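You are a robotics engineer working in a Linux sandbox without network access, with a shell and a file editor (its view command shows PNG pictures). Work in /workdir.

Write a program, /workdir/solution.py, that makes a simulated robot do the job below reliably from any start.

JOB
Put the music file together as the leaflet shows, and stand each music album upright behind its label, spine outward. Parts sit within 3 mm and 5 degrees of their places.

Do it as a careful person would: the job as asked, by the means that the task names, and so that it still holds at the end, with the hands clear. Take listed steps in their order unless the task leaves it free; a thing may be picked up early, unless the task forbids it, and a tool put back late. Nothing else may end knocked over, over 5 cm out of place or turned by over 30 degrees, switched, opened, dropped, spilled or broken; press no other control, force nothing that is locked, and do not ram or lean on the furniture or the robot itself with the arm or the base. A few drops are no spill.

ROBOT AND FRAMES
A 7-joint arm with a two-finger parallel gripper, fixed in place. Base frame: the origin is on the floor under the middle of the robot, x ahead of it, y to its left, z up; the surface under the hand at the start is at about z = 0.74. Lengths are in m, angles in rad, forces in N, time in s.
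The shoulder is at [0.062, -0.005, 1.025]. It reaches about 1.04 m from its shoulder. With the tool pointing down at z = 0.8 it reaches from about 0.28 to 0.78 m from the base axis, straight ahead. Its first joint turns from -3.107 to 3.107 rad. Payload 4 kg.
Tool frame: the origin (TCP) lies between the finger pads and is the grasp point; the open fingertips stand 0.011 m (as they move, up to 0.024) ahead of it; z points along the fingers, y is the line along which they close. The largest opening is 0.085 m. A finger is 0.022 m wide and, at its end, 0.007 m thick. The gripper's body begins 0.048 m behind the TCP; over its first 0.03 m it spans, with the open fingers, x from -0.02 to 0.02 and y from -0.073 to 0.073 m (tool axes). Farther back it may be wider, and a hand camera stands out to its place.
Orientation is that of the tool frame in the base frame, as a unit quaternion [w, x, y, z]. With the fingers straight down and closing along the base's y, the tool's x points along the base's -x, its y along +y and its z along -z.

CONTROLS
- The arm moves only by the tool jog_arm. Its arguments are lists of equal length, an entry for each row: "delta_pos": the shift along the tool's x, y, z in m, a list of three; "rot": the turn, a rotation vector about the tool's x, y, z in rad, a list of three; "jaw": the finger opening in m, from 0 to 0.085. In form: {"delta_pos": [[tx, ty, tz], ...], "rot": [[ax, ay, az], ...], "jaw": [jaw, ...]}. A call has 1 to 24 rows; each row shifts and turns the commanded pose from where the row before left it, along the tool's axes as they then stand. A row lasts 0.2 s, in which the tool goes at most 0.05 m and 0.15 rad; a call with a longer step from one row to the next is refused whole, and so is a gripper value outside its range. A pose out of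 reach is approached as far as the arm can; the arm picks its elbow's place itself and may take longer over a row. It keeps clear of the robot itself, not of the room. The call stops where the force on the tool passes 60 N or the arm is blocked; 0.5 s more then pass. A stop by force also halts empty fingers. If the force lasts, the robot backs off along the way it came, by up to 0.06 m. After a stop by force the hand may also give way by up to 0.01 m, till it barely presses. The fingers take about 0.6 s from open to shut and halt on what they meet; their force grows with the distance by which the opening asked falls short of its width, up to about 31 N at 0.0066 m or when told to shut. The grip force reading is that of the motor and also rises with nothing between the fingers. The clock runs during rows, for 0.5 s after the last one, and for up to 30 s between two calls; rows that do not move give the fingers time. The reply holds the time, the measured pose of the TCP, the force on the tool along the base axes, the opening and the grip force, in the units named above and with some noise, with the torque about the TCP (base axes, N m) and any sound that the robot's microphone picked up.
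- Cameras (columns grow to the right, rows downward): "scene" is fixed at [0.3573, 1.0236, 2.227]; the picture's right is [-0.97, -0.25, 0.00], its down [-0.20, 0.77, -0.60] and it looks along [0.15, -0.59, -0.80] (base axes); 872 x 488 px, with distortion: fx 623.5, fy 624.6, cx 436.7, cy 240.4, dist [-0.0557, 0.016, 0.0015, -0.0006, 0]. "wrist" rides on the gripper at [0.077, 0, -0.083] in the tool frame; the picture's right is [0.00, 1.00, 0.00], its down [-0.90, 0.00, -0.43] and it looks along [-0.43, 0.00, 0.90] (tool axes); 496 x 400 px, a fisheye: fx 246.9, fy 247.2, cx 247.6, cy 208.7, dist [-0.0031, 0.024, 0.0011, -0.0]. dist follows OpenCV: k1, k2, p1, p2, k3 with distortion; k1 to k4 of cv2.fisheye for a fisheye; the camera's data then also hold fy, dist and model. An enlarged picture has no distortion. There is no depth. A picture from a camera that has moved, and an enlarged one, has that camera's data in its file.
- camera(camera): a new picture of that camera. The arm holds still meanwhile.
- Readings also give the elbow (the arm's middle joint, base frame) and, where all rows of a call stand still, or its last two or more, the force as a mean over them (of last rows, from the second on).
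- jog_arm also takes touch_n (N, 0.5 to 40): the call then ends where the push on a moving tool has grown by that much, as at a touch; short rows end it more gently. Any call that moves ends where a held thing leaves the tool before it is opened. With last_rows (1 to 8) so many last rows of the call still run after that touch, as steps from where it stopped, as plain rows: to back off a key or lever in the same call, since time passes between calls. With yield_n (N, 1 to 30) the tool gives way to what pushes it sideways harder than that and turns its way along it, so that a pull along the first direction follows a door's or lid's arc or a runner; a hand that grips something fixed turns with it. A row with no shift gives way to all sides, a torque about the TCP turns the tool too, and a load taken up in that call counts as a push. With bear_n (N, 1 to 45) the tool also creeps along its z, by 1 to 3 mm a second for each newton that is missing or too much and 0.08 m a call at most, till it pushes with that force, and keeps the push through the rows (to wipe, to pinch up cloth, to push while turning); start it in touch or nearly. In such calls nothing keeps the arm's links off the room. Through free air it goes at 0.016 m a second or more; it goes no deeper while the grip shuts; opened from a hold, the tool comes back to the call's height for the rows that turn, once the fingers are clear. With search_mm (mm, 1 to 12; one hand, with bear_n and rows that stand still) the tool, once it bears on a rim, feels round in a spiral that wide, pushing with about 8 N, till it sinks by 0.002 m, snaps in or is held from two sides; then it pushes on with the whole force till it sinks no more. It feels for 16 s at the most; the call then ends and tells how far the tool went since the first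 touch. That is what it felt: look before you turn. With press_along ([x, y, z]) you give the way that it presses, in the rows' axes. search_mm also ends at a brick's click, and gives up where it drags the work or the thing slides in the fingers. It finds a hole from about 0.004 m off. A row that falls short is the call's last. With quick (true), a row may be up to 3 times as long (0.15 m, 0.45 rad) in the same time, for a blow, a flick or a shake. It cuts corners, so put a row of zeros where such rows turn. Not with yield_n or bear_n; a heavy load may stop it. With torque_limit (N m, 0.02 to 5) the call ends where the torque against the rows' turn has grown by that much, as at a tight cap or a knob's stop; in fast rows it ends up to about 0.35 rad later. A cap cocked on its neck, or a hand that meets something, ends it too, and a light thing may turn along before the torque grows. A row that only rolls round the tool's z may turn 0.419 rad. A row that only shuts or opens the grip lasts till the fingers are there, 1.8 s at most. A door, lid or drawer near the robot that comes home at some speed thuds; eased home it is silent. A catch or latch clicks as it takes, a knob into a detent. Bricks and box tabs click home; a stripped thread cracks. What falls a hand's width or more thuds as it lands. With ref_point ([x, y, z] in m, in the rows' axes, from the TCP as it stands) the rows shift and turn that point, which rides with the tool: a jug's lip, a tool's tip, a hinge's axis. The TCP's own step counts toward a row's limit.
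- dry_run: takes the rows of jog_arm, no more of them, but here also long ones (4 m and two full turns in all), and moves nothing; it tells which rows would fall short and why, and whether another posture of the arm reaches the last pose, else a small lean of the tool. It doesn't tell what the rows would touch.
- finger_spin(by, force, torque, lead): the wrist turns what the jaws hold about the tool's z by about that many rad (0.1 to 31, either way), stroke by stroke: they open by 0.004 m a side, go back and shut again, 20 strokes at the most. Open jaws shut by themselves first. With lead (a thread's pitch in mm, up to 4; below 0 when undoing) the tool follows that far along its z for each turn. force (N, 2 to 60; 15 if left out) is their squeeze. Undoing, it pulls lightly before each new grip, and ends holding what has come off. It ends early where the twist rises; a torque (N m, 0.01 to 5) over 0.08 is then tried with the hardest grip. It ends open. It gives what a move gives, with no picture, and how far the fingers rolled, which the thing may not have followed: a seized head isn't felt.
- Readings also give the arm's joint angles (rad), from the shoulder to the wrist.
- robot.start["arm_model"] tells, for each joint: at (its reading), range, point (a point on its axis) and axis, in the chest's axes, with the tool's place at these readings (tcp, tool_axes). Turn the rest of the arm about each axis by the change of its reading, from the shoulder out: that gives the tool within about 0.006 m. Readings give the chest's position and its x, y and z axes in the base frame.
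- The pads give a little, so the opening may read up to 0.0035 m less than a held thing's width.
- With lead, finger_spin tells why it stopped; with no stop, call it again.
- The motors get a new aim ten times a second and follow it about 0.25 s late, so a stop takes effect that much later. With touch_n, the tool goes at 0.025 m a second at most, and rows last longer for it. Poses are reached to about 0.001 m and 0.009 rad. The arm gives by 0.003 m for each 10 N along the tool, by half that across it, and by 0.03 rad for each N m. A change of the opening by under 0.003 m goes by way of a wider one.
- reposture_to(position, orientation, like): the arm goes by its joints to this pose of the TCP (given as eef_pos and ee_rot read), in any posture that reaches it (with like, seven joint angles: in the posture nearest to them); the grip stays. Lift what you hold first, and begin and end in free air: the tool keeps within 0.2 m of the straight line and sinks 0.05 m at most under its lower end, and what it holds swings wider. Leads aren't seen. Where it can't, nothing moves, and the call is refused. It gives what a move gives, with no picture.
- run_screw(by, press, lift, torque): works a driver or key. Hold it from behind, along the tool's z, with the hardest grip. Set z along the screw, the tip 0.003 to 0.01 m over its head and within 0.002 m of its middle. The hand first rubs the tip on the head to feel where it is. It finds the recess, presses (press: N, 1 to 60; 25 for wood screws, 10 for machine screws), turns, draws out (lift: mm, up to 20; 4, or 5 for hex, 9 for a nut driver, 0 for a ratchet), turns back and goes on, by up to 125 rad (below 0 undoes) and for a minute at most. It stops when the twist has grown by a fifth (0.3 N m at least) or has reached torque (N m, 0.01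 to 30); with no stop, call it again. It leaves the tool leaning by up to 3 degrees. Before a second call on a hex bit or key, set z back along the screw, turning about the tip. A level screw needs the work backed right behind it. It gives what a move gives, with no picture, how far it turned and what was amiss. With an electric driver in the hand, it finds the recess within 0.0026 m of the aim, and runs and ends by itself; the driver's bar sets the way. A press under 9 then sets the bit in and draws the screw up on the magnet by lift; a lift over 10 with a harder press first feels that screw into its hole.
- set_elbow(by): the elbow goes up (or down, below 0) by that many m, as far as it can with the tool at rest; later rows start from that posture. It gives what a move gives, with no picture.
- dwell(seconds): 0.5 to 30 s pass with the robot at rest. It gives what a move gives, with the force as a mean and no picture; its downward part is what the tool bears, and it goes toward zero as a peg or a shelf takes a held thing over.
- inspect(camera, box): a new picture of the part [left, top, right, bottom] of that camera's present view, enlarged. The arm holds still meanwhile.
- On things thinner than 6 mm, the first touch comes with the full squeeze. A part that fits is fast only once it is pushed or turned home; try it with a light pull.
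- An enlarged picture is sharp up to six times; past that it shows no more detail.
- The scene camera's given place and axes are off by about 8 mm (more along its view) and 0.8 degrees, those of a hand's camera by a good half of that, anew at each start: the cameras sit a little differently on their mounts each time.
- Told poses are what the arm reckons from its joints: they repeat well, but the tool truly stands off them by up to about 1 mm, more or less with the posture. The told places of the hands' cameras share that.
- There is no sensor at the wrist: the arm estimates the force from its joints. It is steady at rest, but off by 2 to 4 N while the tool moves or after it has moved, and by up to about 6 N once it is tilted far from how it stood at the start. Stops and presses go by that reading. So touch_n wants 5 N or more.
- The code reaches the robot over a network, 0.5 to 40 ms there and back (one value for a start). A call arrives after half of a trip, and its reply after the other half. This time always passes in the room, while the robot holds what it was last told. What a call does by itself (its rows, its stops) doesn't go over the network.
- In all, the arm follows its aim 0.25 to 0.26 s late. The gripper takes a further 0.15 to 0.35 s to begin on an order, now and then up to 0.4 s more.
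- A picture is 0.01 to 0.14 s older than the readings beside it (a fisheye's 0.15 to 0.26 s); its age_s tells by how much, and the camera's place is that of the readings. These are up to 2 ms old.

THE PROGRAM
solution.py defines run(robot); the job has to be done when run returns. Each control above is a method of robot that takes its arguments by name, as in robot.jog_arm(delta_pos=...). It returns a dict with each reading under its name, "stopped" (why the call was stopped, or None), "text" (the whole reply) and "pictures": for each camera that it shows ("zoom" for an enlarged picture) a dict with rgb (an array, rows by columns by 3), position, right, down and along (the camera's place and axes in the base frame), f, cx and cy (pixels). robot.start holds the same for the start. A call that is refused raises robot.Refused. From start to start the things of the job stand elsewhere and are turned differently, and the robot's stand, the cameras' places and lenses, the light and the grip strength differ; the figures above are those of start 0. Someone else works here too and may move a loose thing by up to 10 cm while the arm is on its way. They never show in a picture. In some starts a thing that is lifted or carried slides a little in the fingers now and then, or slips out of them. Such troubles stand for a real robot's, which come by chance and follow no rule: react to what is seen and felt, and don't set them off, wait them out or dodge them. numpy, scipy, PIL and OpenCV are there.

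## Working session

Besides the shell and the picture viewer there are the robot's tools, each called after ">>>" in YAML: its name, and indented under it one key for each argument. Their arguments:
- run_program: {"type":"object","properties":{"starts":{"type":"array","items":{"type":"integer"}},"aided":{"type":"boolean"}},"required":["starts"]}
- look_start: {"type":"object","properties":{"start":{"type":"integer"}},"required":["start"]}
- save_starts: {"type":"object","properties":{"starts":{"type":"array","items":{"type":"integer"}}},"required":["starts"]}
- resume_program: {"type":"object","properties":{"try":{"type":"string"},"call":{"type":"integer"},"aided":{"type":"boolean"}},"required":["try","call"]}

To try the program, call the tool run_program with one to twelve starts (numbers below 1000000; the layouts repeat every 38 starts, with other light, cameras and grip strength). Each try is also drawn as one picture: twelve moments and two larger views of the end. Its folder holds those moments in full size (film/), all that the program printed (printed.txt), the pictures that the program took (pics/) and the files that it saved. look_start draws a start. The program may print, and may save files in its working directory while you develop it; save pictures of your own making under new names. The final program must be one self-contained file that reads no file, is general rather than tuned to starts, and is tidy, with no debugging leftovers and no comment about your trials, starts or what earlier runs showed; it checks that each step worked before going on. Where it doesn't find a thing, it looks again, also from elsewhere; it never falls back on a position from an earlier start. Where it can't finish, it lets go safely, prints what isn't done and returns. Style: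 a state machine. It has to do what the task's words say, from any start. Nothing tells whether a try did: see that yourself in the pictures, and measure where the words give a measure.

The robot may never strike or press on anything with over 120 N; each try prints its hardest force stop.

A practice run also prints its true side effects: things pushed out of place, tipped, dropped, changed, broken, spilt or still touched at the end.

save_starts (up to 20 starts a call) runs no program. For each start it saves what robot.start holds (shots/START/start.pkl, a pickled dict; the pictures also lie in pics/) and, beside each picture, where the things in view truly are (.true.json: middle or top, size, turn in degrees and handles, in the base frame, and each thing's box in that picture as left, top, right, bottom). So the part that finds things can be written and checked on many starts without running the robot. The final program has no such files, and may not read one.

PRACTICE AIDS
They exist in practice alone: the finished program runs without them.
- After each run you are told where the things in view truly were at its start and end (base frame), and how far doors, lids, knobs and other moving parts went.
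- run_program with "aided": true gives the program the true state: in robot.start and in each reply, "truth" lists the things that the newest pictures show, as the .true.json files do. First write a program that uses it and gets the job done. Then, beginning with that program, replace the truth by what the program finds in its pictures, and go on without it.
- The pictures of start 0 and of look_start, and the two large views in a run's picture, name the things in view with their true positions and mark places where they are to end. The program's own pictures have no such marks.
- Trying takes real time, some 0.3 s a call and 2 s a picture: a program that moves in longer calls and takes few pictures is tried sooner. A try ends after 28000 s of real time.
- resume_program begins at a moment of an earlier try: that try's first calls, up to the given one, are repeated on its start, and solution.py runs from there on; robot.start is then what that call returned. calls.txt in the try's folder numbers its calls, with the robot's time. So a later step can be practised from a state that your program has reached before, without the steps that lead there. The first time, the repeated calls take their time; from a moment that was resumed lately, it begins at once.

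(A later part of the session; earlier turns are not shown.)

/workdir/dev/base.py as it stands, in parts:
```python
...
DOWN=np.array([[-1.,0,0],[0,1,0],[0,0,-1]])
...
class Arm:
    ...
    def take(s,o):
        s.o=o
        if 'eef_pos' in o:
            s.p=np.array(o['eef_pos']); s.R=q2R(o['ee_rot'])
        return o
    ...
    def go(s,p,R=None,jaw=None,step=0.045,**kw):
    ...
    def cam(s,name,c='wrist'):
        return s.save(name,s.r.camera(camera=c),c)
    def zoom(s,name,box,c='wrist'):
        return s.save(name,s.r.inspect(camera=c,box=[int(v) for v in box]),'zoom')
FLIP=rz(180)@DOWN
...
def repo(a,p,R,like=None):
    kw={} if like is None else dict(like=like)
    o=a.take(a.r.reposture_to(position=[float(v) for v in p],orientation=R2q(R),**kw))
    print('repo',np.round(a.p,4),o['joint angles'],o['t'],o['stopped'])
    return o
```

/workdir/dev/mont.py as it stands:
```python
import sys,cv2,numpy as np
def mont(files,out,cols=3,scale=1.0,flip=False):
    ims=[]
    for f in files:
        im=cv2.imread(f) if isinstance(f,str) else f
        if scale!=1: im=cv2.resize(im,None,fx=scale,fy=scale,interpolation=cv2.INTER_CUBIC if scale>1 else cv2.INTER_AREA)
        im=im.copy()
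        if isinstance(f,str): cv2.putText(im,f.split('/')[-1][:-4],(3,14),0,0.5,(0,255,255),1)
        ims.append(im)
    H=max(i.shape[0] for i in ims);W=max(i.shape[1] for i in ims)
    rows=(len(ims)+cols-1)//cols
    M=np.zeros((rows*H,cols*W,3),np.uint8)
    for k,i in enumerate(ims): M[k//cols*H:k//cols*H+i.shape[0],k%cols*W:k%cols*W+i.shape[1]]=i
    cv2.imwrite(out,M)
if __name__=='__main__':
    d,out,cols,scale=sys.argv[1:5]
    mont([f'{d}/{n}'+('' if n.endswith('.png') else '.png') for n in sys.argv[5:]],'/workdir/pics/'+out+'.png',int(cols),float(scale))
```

View /workdir/pics/m1.png

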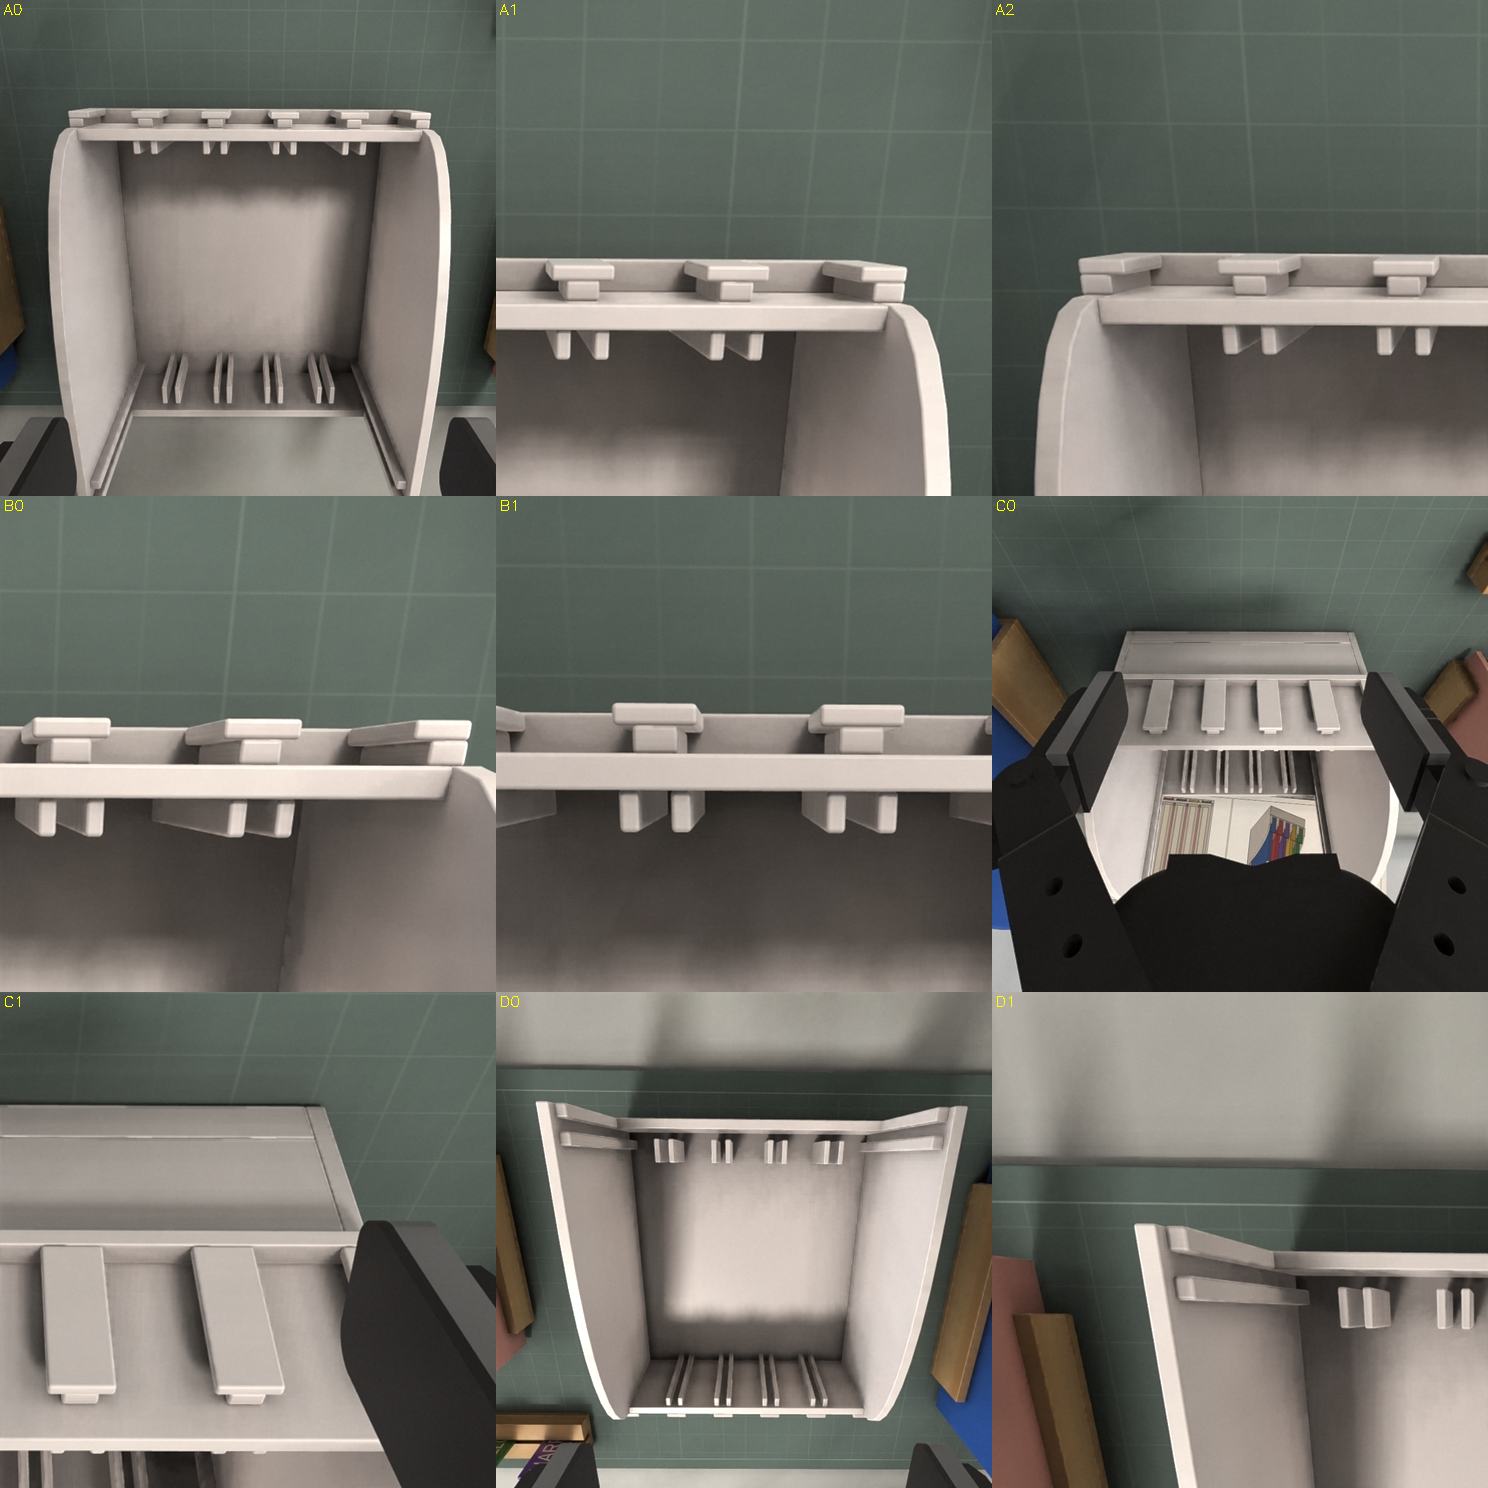

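View /workdir/pics/m2.png

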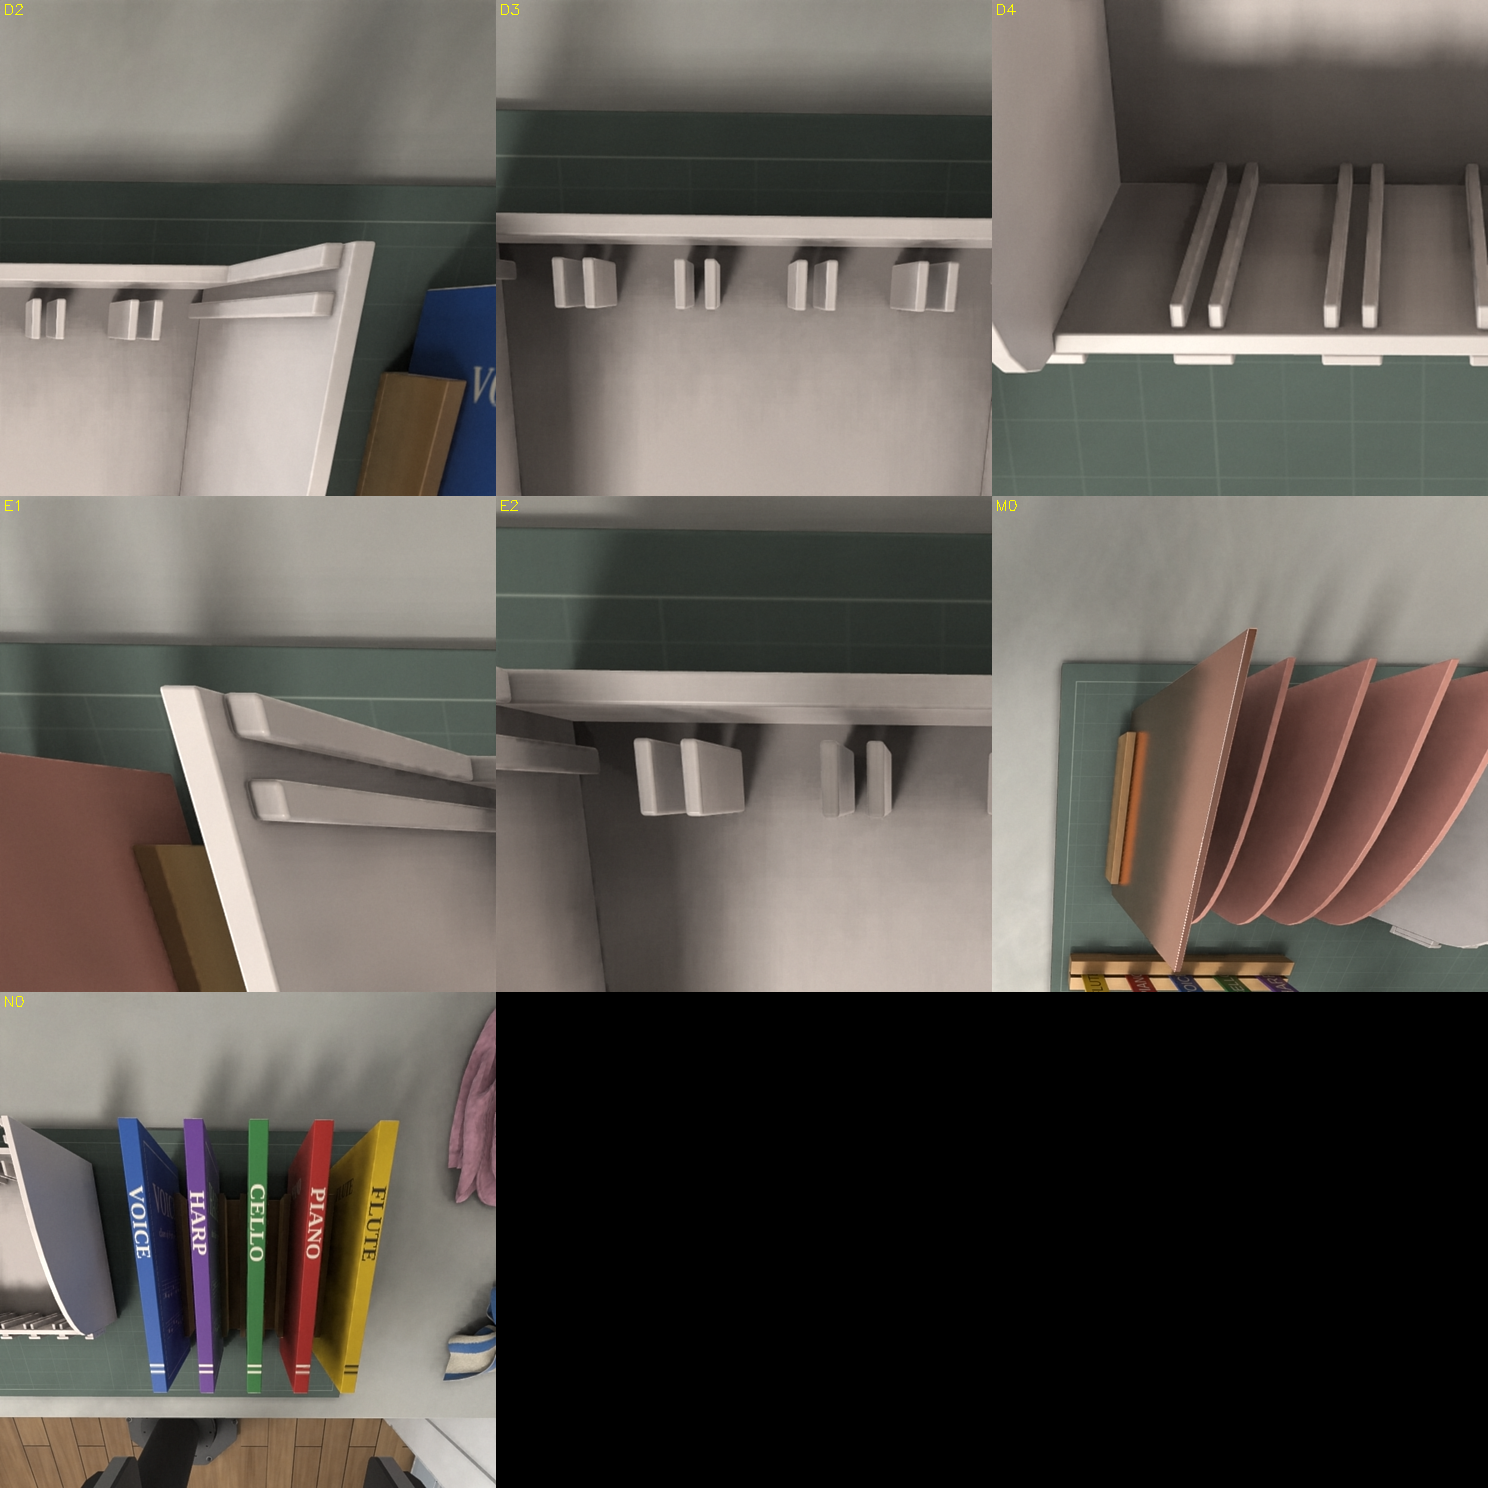

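View /workdir/pics/m3.png

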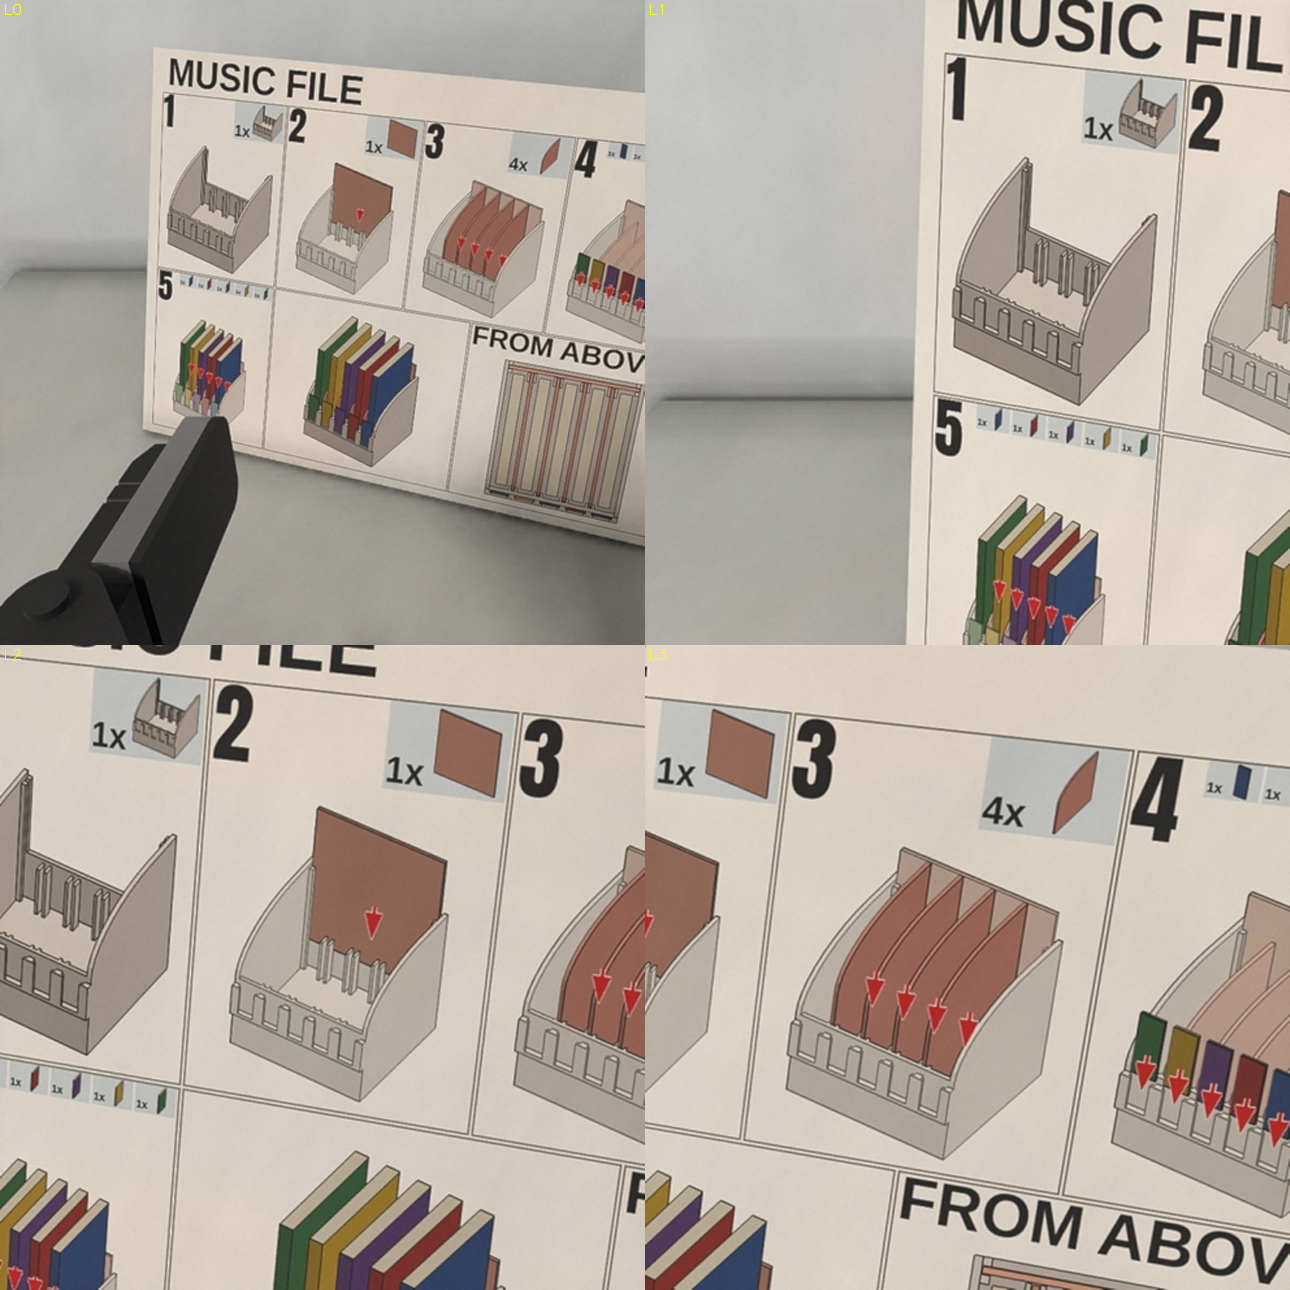

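```bash
cd /workdir; python3 - <<'E'
import pickle,numpy as np,cv2,sys
sys.path.insert(0,'dev')
from base import *
np.set_printoptions(precision=4,suppress=True)
for s in range(0,12):
    d=pickle.load(open(f'shots/{s}/start.pkl','rb'))
    pc=d['pictures']['wrist'];R=np.array(d['arm_model']['tool_axes']).T;p=np.array(d['eef_pos'])
    print(s,R.T@(pc['position']-p),R.T@pc['right'],R.T@pc['along'],pc['f'],pc['fy'],pc['cx'],pc['cy'],pc['dist'])
for n in 'A0 A1 A2 B0'.split():
    d=pickle.load(open(f'runs/006_start0/{n}.pkl','rb'))
    print({k:v for k,v in d['pic'].items() if k!='rgb'})
from mont import mont
mont([cv2.imread(f'shots/{s}/pics/000_wrist.png') for s in (2,4,6,8,9,12,14,15,16)],'pics/m1.png',3)
E
```

```text
0 [ 0.0772  0.0005 -0.083 ] [-0.0002  1.      0.0022] [-0.4303 -0.0021  0.9026] 246.9 247.2 247.6 208.7 [-0.0031  0.024   0.0011 -0.    ]
1 [ 0.0769  0.0002 -0.083 ] [-0.0005  1.     -0.0015] [-0.431   0.0011  0.9024] 246.9 247.2 247.6 208.7 [-0.0031  0.024   0.0011 -0.    ]
2 [ 0.0773  0.0007 -0.083 ] [-0.0002  1.      0.0005] [-0.43   -0.0005  0.9028] 246.9 247.2 247.6 208.7 [-0.0031  0.024   0.0011 -0.    ]
3 [ 0.0764 -0.0003 -0.0828] [-0.0012  1.     -0.0002] [-0.4307 -0.0003  0.9024] 246.9 247.2 247.6 208.7 [-0.0031  0.024   0.0011 -0.    ]
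4 [ 0.0773  0.0004 -0.0827] [-0.0007  1.     -0.0009] [-0.4306  0.0004  0.9026] 246.9 247.2 247.6 208.7 [-0.0031  0.024   0.0011 -0.    ]
5 [ 0.0762  0.0001 -0.0829] [0.0004 1.     0.0001] [-0.4288  0.0001  0.9034] 246.9 247.2 247.6 208.7 [-0.0031  0.024   0.0011 -0.    ]
6 [ 0.0772  0.0007 -0.0834] [-0.0015  1.     -0.0001] [-0.4309 -0.0005  0.9024] 246.9 247.2 247.6 208.7 [-0.0031  0.024   0.0011 -0.    ]
7 [ 0.0766 -0.0002 -0.0829] [-0.0009  1.      0.0006] [-0.4317 -0.001   0.902 ] 246.9 247.2 247.6 208.7 [-0.0031  0.024   0.0011 -0.    ]
8 [ 0.0765  0.0002 -0.0829] [-0.0003  1.     -0.002 ] [-0.4296  0.0016  0.9031] 246.9 247.2 247.6 208.7 [-0.0031  0.024   0.0011 -0.    ]
9 [ 0.0764  0.0002 -0.0831] [-0.0018  1.      0.0008] [-0.4306 -0.0015  0.9026] 246.9 247.2 247.6 208.7 [-0.0031  0.024   0.0011 -0.    ]
10 [ 0.0774  0.0004 -0.0829] [0.0001 1.     0.0014] [-0.4301 -0.0012  0.9028] 246.9 247.2 247.6 208.7 [-0.0031  0.024   0.0011 -0.    ]
11 [ 0.0769  0.0007 -0.083 ] [-0.0003  1.     -0.0011] [-0.4286  0.0008  0.9035] 246.9 247.2 247.6 208.7 [-0.0031  0.024   0.0011 -0.    ]
{'position': array([0.5231, 0.0006, 1.0834]), 'right': array([ 0.001 ,  1.    , -0.0034]), 'down': array([0.9036, 0.0006, 0.4285]), 'along': array([ 0.4285, -0.0035, -0.9036]), 'f': 522.4, 'cx': 249.4, 'cy': 327.5, 'age_s': 0.203}
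{'position': array([0.5231, 0.0006, 1.083 ]), 'right': array([ 0.001 ,  1.    , -0.0033]), 'down': array([0.9036, 0.0006, 0.4285]), 'along': array([ 0.4285, -0.0034, -0.9036]), 'f': 1157.8, 'cx': 10.8, 'cy': 746.5, 'age_s': 0.219}
{'position': array([0.5229, 0.001 , 1.083 ]), 'right': array([ 0.0005,  1.    , -0.0031]), 'down': array([0.9033, 0.0009, 0.429 ]), 'along': array([ 0.429 , -0.003 , -0.9033]), 'f': 1155.0, 'cx': 490.7, 'cy': 745.9, 'age_s': 0.226}
{'position': array([0.5424, 0.0006, 1.0131]), 'right': array([0.0007, 1.    , 0.006 ]), 'down': array([ 0.902 , -0.0032,  0.4318]), 'along': array([ 0.4318,  0.0051, -0.902 ]), 'f': 1001.2, 'cx': -27.3, 'cy': 751.3, 'age_s': 0.203}
```

View /workdir/pics/m1.png

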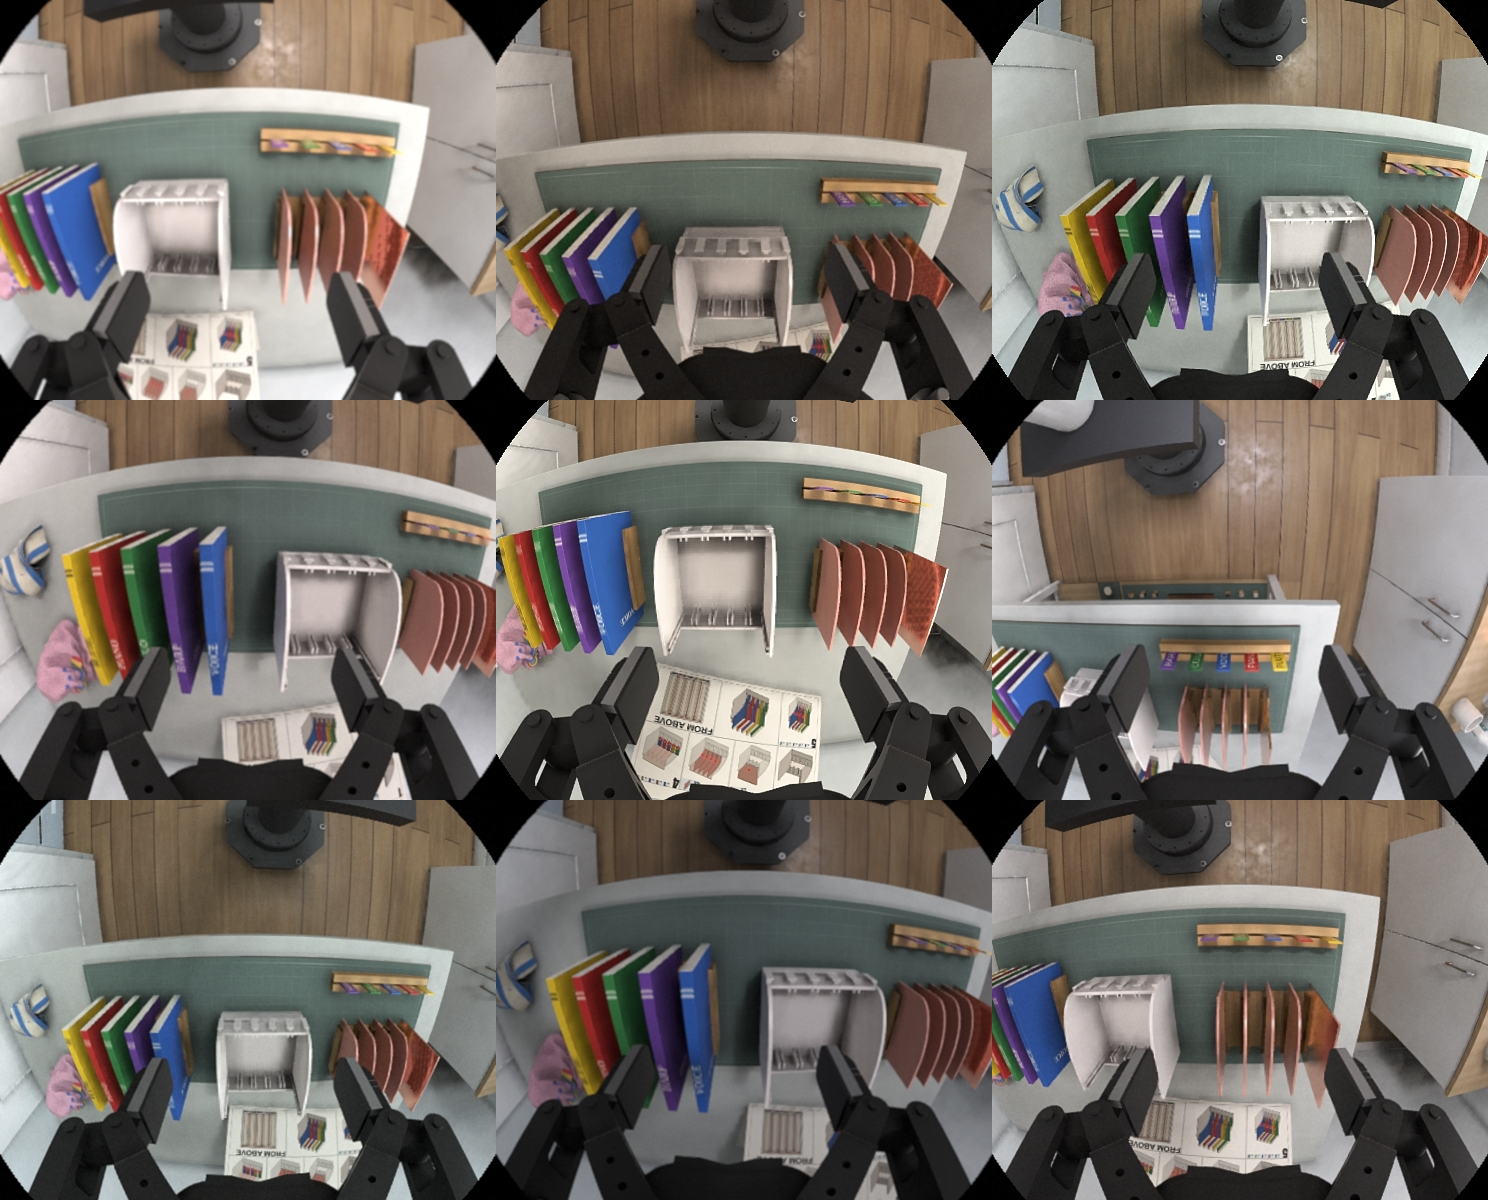

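```bash
cd /workdir; cat dev/base.py - > solution.py <<'E'
def run(robot):
    np.set_printoptions(precision=2,suppress=True,linewidth=200)
    a=Arm(robot)
    a.go([0.5,0.0,1.1],DOWN)
    repo(a,[0.55,0,1.1],FLIP,[0,0.3,0,1.4,0,1.4,0])
    T=np.array([0.62,0.02,1.0])
    def rep(tag,o):
        a.take(o)
        print(tag,o['t'],'p',(a.p-T)*1e3,'r',np.degrees(Rot.from_matrix(a.R@FLIP.T).as_rotvec()),o['contact_force'],o['moment'],o['joint angles'])
    a.go(T,FLIP)
    for i in range(4): rep('dwell',robot.dwell(seconds=0.5))
    for i in range(3): rep('zero',robot.jog_arm(delta_pos=[[0,0,0]],rot=[[0,0,0]],jaw=[0.085]))
    for i in range(3): 
        a.go(T,FLIP); rep('dwell',robot.dwell(seconds=0.5))
    for i in range(8): rep('y+.3',robot.jog_arm(delta_pos=[[0,-0.0003,0]],rot=[[0,0,0]],jaw=[0.085]))
    for i in range(8): rep('y-.3',robot.jog_arm(delta_pos=[[0,0.0003,0]],rot=[[0,0,0]],jaw=[0.085]))
    for i in range(6): rep('x+.3',robot.jog_arm(delta_pos=[[0.0003,0,0]],rot=[[0,0,0]],jaw=[0.085]))
    for i in range(8): rep('rx+.1',robot.jog_arm(delta_pos=[[0,0,0]],rot=[[0.00175,0,0]],jaw=[0.085]))
    for i in range(8): rep('rx-.1',robot.jog_arm(delta_pos=[[0,0,0]],rot=[[-0.00175,0,0]],jaw=[0.085]))
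    for i in range(8): rep('z-5',robot.jog_arm(delta_pos=[[0,0,0.005]],rot=[[0,0,0]],jaw=[0.085]))
    for i in range(4): rep('z+10',robot.jog_arm(delta_pos=[[0,0,-0.01]],rot=[[0,0,0]],jaw=[0.085]))
    for i in range(3):
        pc=robot.camera(camera='wrist'); print(pc['text']); print({k:v for k,v in pc['pictures']['wrist'].items() if k!='rgb'})
    o=robot.jog_arm(delta_pos=[[0,0,0]],rot=[[0,0,0]],jaw=[0.0]); print(o['text'])
    a.cam('shut'); a.zoom('shutz',[170,190,330,350])
    for j in (0.01,0.02,0.03):
        o=robot.jog_arm(delta_pos=[[0,0,0]],rot=[[0,0,0]],jaw=[j]); print(o['t'],o['gripper_width'],o['grip_force'])
E
```

```text
(no output)
```

>>> run_program:
  starts: [0]

```text
start 0: the program ran to its end; ended at 66 s after 75 calls; force stops 0; side effects: none; picture: runs/007_start0/film.png
truly, at the start (base frame, m): mirror panel middle [0.635, 0.338, 0.833], turned 0.0 degrees; file divider middle [0.635, 0.299, 0.815], turned -90.0 degrees; file divider middle [0.635, 0.259, 0.815], turned -90.0 degrees; file divider middle [0.635, 0.219, 0.815], turned -90.0 degrees; file divider middle [0.635, 0.179, 0.815], turned -90.0 degrees; file label middle [0.47, 0.212, 0.784], turned -90.0 degrees; music album middle [0.605, -0.265, 0.827], turned -90.0 degrees; file label middle [0.47, 0.356, 0.784], turned -90.0 degrees; music album middle [0.605, -0.357, 0.827], turned -90.0 degrees; file label middle [0.47, 0.164, 0.784], turned -90.0 degrees; music album middle [0.605, -0.219, 0.827], turned -90.0 degrees; file label middle [0.47, 0.308, 0.784], turned -90.0 degrees; music album middle [0.605, -0.311, 0.827], turned -90.0 degrees; file label middle [0.47, 0.26, 0.784], turned -90.0 degrees; music album middle [0.605, -0.173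, 0.827], turned -90.0 degrees; music file middle [0.624, 0.0, 0.818], turned -90.0 degrees
truly, at the end (base frame, m): mirror panel middle [0.635, 0.338, 0.833], turned 0.0 degrees; file divider middle [0.635, 0.299, 0.815], turned -90.0 degrees; file divider middle [0.635, 0.259, 0.815], turned -90.0 degrees; file divider middle [0.635, 0.219, 0.815], turned -90.0 degrees; file divider middle [0.635, 0.179, 0.815], turned -90.0 degrees; file label middle [0.47, 0.212, 0.784], turned -90.0 degrees; music album middle [0.605, -0.265, 0.827], turned -90.0 degrees; file label middle [0.47, 0.356, 0.784], turned -90.0 degrees; music album middle [0.605, -0.357, 0.827], turned -90.0 degrees; file label middle [0.47, 0.164, 0.784], turned -90.0 degrees; music album middle [0.605, -0.219, 0.827], turned -90.0 degrees; file label middle [0.47, 0.308, 0.784], turned -90.0 degrees; music album middle [0.605, -0.311, 0.827], turned -90.0 degrees; file label middle [0.47, 0.26, 0.784], turned -90.0 degrees; music album middle [0.605, -0.173, 0.827], turned -90.0 degrees; music file middle [0.624, 0.0, 0.818], turned -90.0 degrees
044]
z-5 56.1 p [  1.6   0.2 -25.1] r [0.34 0.11 0.23] [0.0, -0.5, -1.0] [0.07, -0.01, -0.05] [0.112, 0.654, 0.159, 1.155, -0.105, 1.339, 0.044]
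z-5 56.9 p [  1.8  -0.7 -29.7] r [0.34 0.11 0.23] [0.1, -1.5, -1.0] [0.24, 0.09, -0.07] [0.11, 0.658, 0.157, 1.166, -0.105, 1.326, 0.045]
z-5 57.6 p [  0.6   0.1 -35. ] r [0.34 0.11 0.23] [0.5, -0.5, -0.4] [0.06, -0.01, 0.05] [0.112, 0.66, 0.157, 1.182, -0.105, 1.309, 0.045]
z-5 58.3 p [  1.2   0.  -40.1] r [0.34 0.11 0.23] [-0.2, 0.0, -1.1] [0.06, -0.07, -0.04] [0.112, 0.665, 0.157, 1.189, -0.106, 1.297, 0.045]
z+10 59.0 p [  1.1  -0.2 -29.8] r [ 0.34 -0.    0.23] [-0.2, -1.5, -1.4] [0.2, -0.18, -0.11] [0.112, 0.656, 0.157, 1.171, -0.105, 1.321, 0.044]
z+10 59.8 p [  0.9  -0.8 -19.7] r [ 0.34 -0.    0.23] [-0.5, -1.0, -1.0] [0.04, 0.02, -0.05] [0.108, 0.649, 0.157, 1.148, -0.103, 1.351, 0.044]
z+10 60.5 p [ 1.1 -0.4 -9.5] r [ 0.34 -0.    0.23] [0.0, -0.9, -2.1] [0.23, 0.01, 0.01] [0.11, 0.644, 0.157, 1.126, -0.101, 1.379, 0.04]
z+10 61.2 p [ 1.  -0.1  0. ] r [ 0.34 -0.    0.23] [-0.2, -1.0, -0.8] [0.15, -0.02, -0.04] [0.108, 0.639, 0.157, 1.103, -0.101, 1.407, 0.038]
taken
{'position': array([0.7 , 0.02, 1.08]), 'right': array([ 0., -1., -0.]), 'down': array([-0.9 , -0.  ,  0.43]), 'along': array([-0.43,  0.  , -0.9 ]), 'f': 246.9, 'cx': 247.6, 'cy': 208.7, 'fy': 247.2, 'dist': array([-0.  ,  0.02,  0.  , -0.  ]), 'model': 'fisheye', 'age_s': 0.229}
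taken
{'position': array([0.7 , 0.02, 1.08]), 'right': array([ 0., -1., -0.]), 'down': array([-0.9 , -0.  ,  0.43]), 'along': array([-0.43,  0.  , -0.9 ]), 'f': 246.9, 'cx': 247.6, 'cy': 208.7, 'fy': 247.2, 'dist': array([-0.  ,  0.02,  0.  , -0.  ]), 'model': 'fisheye', 'age_s': 0.226}
taken
{'position': array([0.7 , 0.02, 1.08]), 'right': array([ 0., -1., -0.]), 'down': array([-0.9 , -0.  ,  0.43]), 'along': array([-0.43,  0.  , -0.9 ]), 'f': 246.9, 'cx': 247.6, 'cy': 208.7, 'fy': 247.2, 'dist': array([-0.  ,  0.02,  0.  , -0.  ]), 'model': 'fisheye', 'age_s': 0.232}
t: 62.9
eef_pos: [0.621, 0.02, 1.0005]
ee_rot: [-0.002, 1.0, 0.002, -0.003]
contact_force: [0.1, -0.7, -0.6]
mean force: [-0.07, -0.7, -0.66]
moment: [0.01, 0.12, -0.07]
gripper_width: 0.0
grip_force: 22.4
joint angles: [0.108, 0.644, 0.159, 1.093, -0.101, 1.417, 0.038]
elbow: [0.3131, 0.022, 1.3609]
joints allow a turn about the tool's z of: [3.491, -3.316]
chest position: [0.0001, -0.0, 1.0249]
chest axes: [[1.0, 0.0, 0.0], [0.0, 1.0, 0.0], [0.0, 0.0, 1.0]]
64.4 0.0099 0.1
65.5 0.02 0.0
66.5 0.03 0.0
```

```bash
cd /workdir; head -66 runs/007_start0/printed.txt | cut -c1-170; python3 dev/mont.py runs/007_start0 m1 2 1.3 shut shutz
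```

```text
go [0.5 0.  1.1] err mm [ 0.  -0.8  0.2] deg [ 0.   -0.11  0.  ] F [0.3, -0.7, -2.2] w 0.0853 j [0.483, 0.34, 0.726, 1.34, -0.223, 1.541, -2.923]
repo [ 0.55 -0.    1.1 ] [0.103, 0.429, 0.182, 1.138, -0.073, 1.581, 0.058] 11.2 None
go [0.62 0.02 1.  ] err mm [1.  0.5 0.3] deg [0.34 0.23 0.23] F [-0.9, -0.5, -1.1] w 0.0853 j [0.112, 0.642, 0.162, 1.098, -0.103, 1.412, 0.04]
dwell 13.4 p [0.3 0.2 0.4] r [ 0.34 -0.    0.23] [-0.1, -1.4, -0.8] [0.31, -0.09, -0.04] [0.112, 0.639, 0.162, 1.105, -0.105, 1.407, 0.04]
dwell 14.4 p [0.3 0.2 0.4] r [ 0.34 -0.    0.23] [-0.4, -1.0, -1.1] [0.26, -0.12, -0.04] [0.112, 0.639, 0.162, 1.105, -0.105, 1.407, 0.04]
dwell 15.4 p [0.3 0.2 0.4] r [ 0.34 -0.    0.23] [-0.7, -1.2, -0.8] [0.29, -0.14, -0.04] [0.112, 0.639, 0.162, 1.105, -0.105, 1.407, 0.04]
dwell 16.5 p [0.3 0.2 0.4] r [ 0.34 -0.    0.23] [-0.8, -1.2, -1.0] [0.3, -0.15, -0.08] [0.112, 0.639, 0.162, 1.105, -0.105, 1.407, 0.04]
zero 17.9 p [0.  1.5 0.4] r [0.34 0.11 0.23] [-1.1, -1.4, -1.5] [0.29, -0.21, -0.03] [0.113, 0.637, 0.162, 1.107, -0.103, 1.407, 0.038]
zero 18.7 p [0.  1.4 0.6] r [ 0.34 -0.    0.23] [-1.2, -1.1, -1.8] [0.19, -0.27, -0.06] [0.113, 0.637, 0.162, 1.107, -0.103, 1.407, 0.038]
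zero 19.4 p [0.  1.3 0.5] r [ 0.34 -0.    0.23] [-1.1, -0.9, -1.9] [0.17, -0.27, -0.07] [0.113, 0.637, 0.162, 1.107, -0.103, 1.407, 0.038]
go [0.62 0.02 1.  ] err mm [ 0.2  0.5 -0.9] deg [-0.11  0.    0.23] F [-0.2, -0.6, -1.5] w 0.0853 j [0.119, 0.637, 0.166, 1.11, -0.098, 1.4, 0.035]
dwell 21.2 p [ 0.3  0.3 -0.5] r [-0.11 -0.11  0.23] [-0.9, -0.2, -1.4] [0.08, -0.17, 0.0] [0.119, 0.637, 0.166, 1.11, -0.098, 1.4, 0.035]
go [0.62 0.02 1.  ] err mm [ 0.3  0.4 -0.5] deg [-0.11 -0.11 -0.34] F [-0.3, 0.1, -1.7] w 0.0853 j [0.12, 0.637, 0.168, 1.11, -0.098, 1.4, 0.026]
dwell 22.9 p [ 0.3  0.3 -0.5] r [-0.11 -0.11 -0.34] [-0.3, 0.0, -1.8] [0.03, -0.12, -0.06] [0.12, 0.637, 0.168, 1.11, -0.098, 1.4, 0.026]
go [0.62 0.02 1.  ] err mm [-0.2 -1.1  0.9] deg [ 0.34 -0.    0.23] F [-0.8, -0.9, -0.7] w 0.0853 j [0.11, 0.635, 0.162, 1.108, -0.103, 1.405, 0.042]
dwell 24.7 p [-0.3 -1.   0.5] r [ 0.34 -0.    0.23] [-0.7, -0.7, -1.0] [0.07, -0.11, -0.1] [0.11, 0.637, 0.162, 1.108, -0.103, 1.405, 0.042]
y+.3 25.4 p [-0.7  0.3  0. ] r [0.34 0.11 0.23] [-0.1, -1.4, -0.8] [0.17, -0.12, -0.07] [0.112, 0.635, 0.162, 1.11, -0.103, 1.405, 0.04]
y+.3 26.1 p [-0.7  0.3  0.3] r [ 0.34 -0.    0.23] [-0.5, -1.4, -0.6] [0.23, -0.18, -0.08] [0.112, 0.635, 0.162, 1.11, -0.103, 1.405, 0.04]
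y+.3 26.9 p [-0.7  0.3  0.2] r [ 0.34 -0.    0.23] [-0.3, -0.8, -0.6] [0.09, -0.11, -0.05] [0.112, 0.635, 0.162, 1.11, -0.103, 1.405, 0.04]
y+.3 27.6 p [-0.7  0.3  0.2] r [ 0.34 -0.    0.23] [-0.2, -1.0, -0.6] [0.13, -0.09, -0.09] [0.112, 0.635, 0.162, 1.11, -0.103, 1.405, 0.04]
y+.3 28.3 p [-1.   1.2  0.3] r [ 0.34 -0.    0.23] [-0.5, -0.8, -0.7] [0.11, -0.1, -0.03] [0.113, 0.635, 0.162, 1.11, -0.103, 1.403, 0.038]
y+.3 29.1 p [-0.9  1.1  0.5] r [ 0.34 -0.    0.23] [-0.4, -0.5, -0.5] [0.08, -0.03, -0.03] [0.113, 0.635, 0.162, 1.11, -0.103, 1.405, 0.038]
y+.3 29.8 p [0.1 1.3 0.4] r [ 0.34 -0.    0.23] [-0.2, -0.7, -0.1] [0.2, -0.11, 0.02] [0.113, 0.637, 0.162, 1.105, -0.103, 1.407, 0.038]
y+.3 30.5 p [0.  2.2 0.3] r [0.34 0.11 0.23] [0.1, -0.1, -0.3] [0.19, -0.02, -0.04] [0.115, 0.637, 0.162, 1.107, -0.103, 1.405, 0.037]
y-.3 31.3 p [0.  2.1 0.6] r [ 0.34 -0.    0.23] [-0.1, -0.2, -0.5] [0.19, 0.0, -0.06] [0.115, 0.637, 0.162, 1.107, -0.103, 1.407, 0.037]
y-.3 32.0 p [0.3 1.2 0.7] r [ 0.34 -0.    0.23] [-0.9, -0.7, -0.9] [0.21, -0.11, 0.0] [0.113, 0.637, 0.162, 1.105, -0.103, 1.407, 0.038]
y-.3 32.7 p [0.2 1.3 0.5] r [ 0.34 -0.    0.23] [-0.9, -0.8, -1.0] [0.23, -0.11, 0.02] [0.113, 0.639, 0.162, 1.105, -0.103, 1.407, 0.038]
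y-.3 33.5 p [-0.9  1.1  0.3] r [ 0.34 -0.    0.23] [-0.3, -0.5, -1.2] [0.17, -0.03, 0.07] [0.113, 0.635, 0.162, 1.11, -0.103, 1.405, 0.038]
y-.3 34.2 p [-0.3 -0.2  0.8] r [ 0.34 -0.    0.23] [0.0, -1.0, -0.8] [0.16, -0.06, 0.0] [0.112, 0.635, 0.162, 1.108, -0.103, 1.405, 0.04]
y-.3 34.9 p [-0.4 -0.1  0.5] r [ 0.34 -0.    0.23] [-0.1, -0.9, -0.6] [0.15, -0.06, -0.01] [0.112, 0.635, 0.162, 1.108, -0.103, 1.405, 0.04]
y-.3 35.6 p [-0.4 -0.1  0.6] r [ 0.34 -0.    0.23] [0.0, -0.6, -0.7] [0.11, -0.03, -0.02] [0.112, 0.635, 0.162, 1.108, -0.103, 1.405, 0.04]
y-.3 36.4 p [-0.4 -0.1  0.6] r [ 0.34 -0.    0.23] [-0.1, -0.7, -0.7] [0.12, -0.03, 0.01] [0.112, 0.635, 0.162, 1.108, -0.103, 1.405, 0.04]
x+.3 37.1 p [-0.4 -0.1  0.6] r [ 0.34 -0.    0.23] [0.0, -0.7, -0.6] [0.15, -0.04, 0.01] [0.112, 0.635, 0.162, 1.108, -0.103, 1.405, 0.04]
x+.3 37.8 p [ 0.7 -0.7  0.7] r [ 0.34 -0.    0.23] [-1.1, -0.5, -0.8] [0.02, -0.11, 0.05] [0.11, 0.639, 0.162, 1.103, -0.103, 1.408, 0.042]
x+.3 38.6 p [ 0.6 -0.6  0.6] r [ 0.34 -0.    0.23] [-0.8, -0.2, -0.7] [-0.01, -0.09, 0.02] [0.11, 0.639, 0.162, 1.103, -0.103, 1.408, 0.042]
x+.3 39.3 p [ 0.6 -0.6  0.7] r [ 0.34 -0.    0.23] [-0.9, -0.3, -0.8] [0.04, -0.11, 0.02] [0.11, 0.639, 0.162, 1.103, -0.103, 1.408, 0.042]
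x+.3 40.0 p [ 0.6 -0.6  0.7] r [ 0.34 -0.    0.23] [-0.9, -0.3, -0.9] [0.04, -0.07, 0.06] [0.11, 0.639, 0.162, 1.103, -0.103, 1.408, 0.042]
x+.3 40.8 p [ 1.8 -0.5  0.5] r [ 0.34 -0.    0.23] [-0.2, -0.7, -0.3] [0.11, -0.04, 0.06] [0.11, 0.642, 0.162, 1.098, -0.105, 1.41, 0.04]
rx+.1 41.5 p [ 1.8 -0.5  0.5] r [ 0.34 -0.    0.23] [-0.6, -0.5, -0.2] [0.09, -0.08, 0.04] [0.11, 0.642, 0.162, 1.098, -0.105, 1.41, 0.042]
rx+.1 42.2 p [ 1.8 -0.5  0.6] r [ 0.34 -0.    0.23] [-0.6, -0.6, -0.4] [0.1, -0.09, 0.03] [0.11, 0.642, 0.162, 1.098, -0.105, 1.41, 0.04]
rx+.1 43.0 p [ 1.8 -0.5  0.6] r [ 0.34 -0.    0.23] [-0.4, -0.5, -0.4] [0.08, -0.04, 0.03] [0.11, 0.642, 0.162, 1.098, -0.105, 1.41, 0.042]
rx+.1 43.7 p [ 1.8 -0.5  0.6] r [ 0.34 -0.    0.23] [-0.4, -0.4, -0.3] [0.06, -0.06, 0.06] [0.11, 0.642, 0.162, 1.098, -0.105, 1.41, 0.042]
rx+.1 44.4 p [ 1.8 -0.5  0.6] r [ 0.34 -0.    0.23] [-0.6, -0.4, -0.2] [0.09, -0.09, 0.02] [0.11, 0.642, 0.162, 1.098, -0.105, 1.41, 0.042]
rx+.1 45.1 p [ 1.8 -0.6  0.6] r [0.8  0.23 0.23] [-0.4, -0.5, -0.7] [0.08, -0.1, -0.06] [0.103, 0.644, 0.159, 1.094, -0.11, 1.414, 0.045]
rx+.1 45.9 p [ 1.9 -0.6  0.5] r [0.8  0.23 0.23] [-0.5, -0.5, -0.8] [0.09, -0.08, -0.1] [0.103, 0.644, 0.159, 1.094, -0.11, 1.414, 0.045]
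rx+.1 46.6 p [ 1.8 -0.6  0.6] r [0.8  0.23 0.23] [-0.4, -0.7, -0.9] [0.09, -0.06, -0.08] [0.103, 0.642, 0.159, 1.094, -0.11, 1.414, 0.045]
rx-.1 47.4 p [ 1.9 -0.6  0.6] r [0.8  0.23 0.23] [-0.6, -0.8, -0.7] [0.11, -0.06, -0.1] [0.103, 0.642, 0.159, 1.094, -0.11, 1.414, 0.045]
rx-.1 48.1 p [ 1.9 -0.6  0.6] r [0.8  0.23 0.23] [-0.9, -0.9, -0.8] [0.15, -0.13, -0.08] [0.103, 0.642, 0.159, 1.094, -0.11, 1.414, 0.045]
rx-.1 48.8 p [ 1.8 -0.6  0.6] r [0.8  0.23 0.23] [-1.0, -0.9, -1.0] [0.16, -0.14, -0.07] [0.103, 0.642, 0.159, 1.094, -0.11, 1.414, 0.045]
rx-.1 49.5 p [ 1.9 -0.6  0.6] r [0.8  0.23 0.23] [-0.7, -0.7, -1.4] [0.11, -0.12, -0.09] [0.103, 0.642, 0.159, 1.094, -0.11, 1.414, 0.045]
rx-.1 50.3 p [ 1.9 -0.5  0.6] r [ 0.34 -0.    0.23] [0.3, -0.6, -1.6] [0.15, 0.07, -0.14] [0.11, 0.642, 0.162, 1.098, -0.105, 1.41, 0.042]
rx-.1 51.0 p [ 1.9 -0.5  0.7] r [ 0.34 -0.    0.23] [0.0, -0.8, -1.5] [0.18, 0.05, -0.13] [0.11, 0.641, 0.162, 1.098, -0.105, 1.41, 0.042]
rx-.1 51.7 p [ 1.9 -0.5  0.6] r [ 0.34 -0.    0.23] [0.1, -1.0, -1.5] [0.22, 0.06, -0.12] [0.11, 0.642, 0.162, 1.098, -0.105, 1.41, 0.042]
rx-.1 52.5 p [ 1.8 -0.5  0.6] r [ 0.34 -0.    0.23] [-0.1, -0.9, -1.6] [0.2, 0.02, -0.11] [0.11, 0.642, 0.162, 1.098, -0.105, 1.41, 0.042]
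z-5 53.2 p [ 1.9 -0.4 -4.3] r [0.34 0.11 0.23] [-0.2, -0.1, -1.2] [0.1, -0.04, -0.03] [0.11, 0.644, 0.161, 1.108, -0.105, 1.396, 0.042]
z-5 53.9 p [ 1.8 -0.5 -9.9] r [ 0.34 -0.    0.23] [-0.6, 0.3, -1.2] [0.15, 0.02, -0.03] [0.11, 0.646, 0.161, 1.122, -0.105, 1.381, 0.042]
z-5 54.7 p [  1.7  -0.8 -14.9] r [0.34 0.11 0.23] [-0.1, -0.7, -1.0] [0.17, 0.03, 0.0] [0.11, 0.649, 0.161, 1.133, -0.105, 1.367, 0.044]
z-5 55.4 p [  1.6  -0.6 -19.9] r [0.34 0.11 0.23] [1.5, -0.9, -2.1] [0.15, 0.27, 0.04] [0.11, 0.653, 0.159, 1.145, -0.105, 1.353, 0.044]
z-5 56.1 p [  1.6   0.2 -25.1] r [0.34 0.11 0.23] [0.0, -0.5, -1.0] [0.07, -0.01, -0.05] [0.112, 0.654, 0.159, 1.155, -0.105, 1.339, 0.044]
z-5 56.9 p [  1.8  -0.7 -29.7] r [0.34 0.11 0.23] [0.1, -1.5, -1.0] [0.24, 0.09, -0.07] [0.11, 0.658, 0.157, 1.166, -0.105, 1.326, 0.045]
z-5 57.6 p [  0.6   0.1 -35. ] r [0.34 0.11 0.23] [0.5, -0.5, -0.4] [0.06, -0.01, 0.05] [0.112, 0.66, 0.157, 1.182, -0.105, 1.309, 0.045]
z-5 58.3 p [  1.2   0.  -40.1] r [0.34 0.11 0.23] [-0.2, 0.0, -1.1] [0.06, -0.07, -0.04] [0.112, 0.665, 0.157, 1.189, -0.106, 1.297, 0.045]
z+10 59.0 p [  1.1  -0.2 -29.8] r [ 0.34 -0.    0.23] [-0.2, -1.5, -1.4] [0.2, -0.18, -0.11] [0.112, 0.656, 0.157, 1.171, -0.105, 1.321, 0.044]
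z+10 59.8 p [  0.9  -0.8 -19.7] r [ 0.34 -0.    0.23] [-0.5, -1.0, -1.0] [0.04, 0.02, -0.05] [0.108, 0.649, 0.157, 1.148, -0.103, 1.351, 0.044]
z+10 60.5 p [ 1.1 -0.4 -9.5] r [ 0.34 -0.    0.23] [0.0, -0.9, -2.1] [0.23, 0.01, 0.01] [0.11, 0.644, 0.157, 1.126, -0.101, 1.379, 0.04]
z+10 61.2 p [ 1.  -0.1  0. ] r [ 0.34 -0.    0.23] [-0.2, -1.0, -0.8] [0.15, -0.02, -0.04] [0.108, 0.639, 0.157, 1.103, -0.101, 1.407, 0.038]
```

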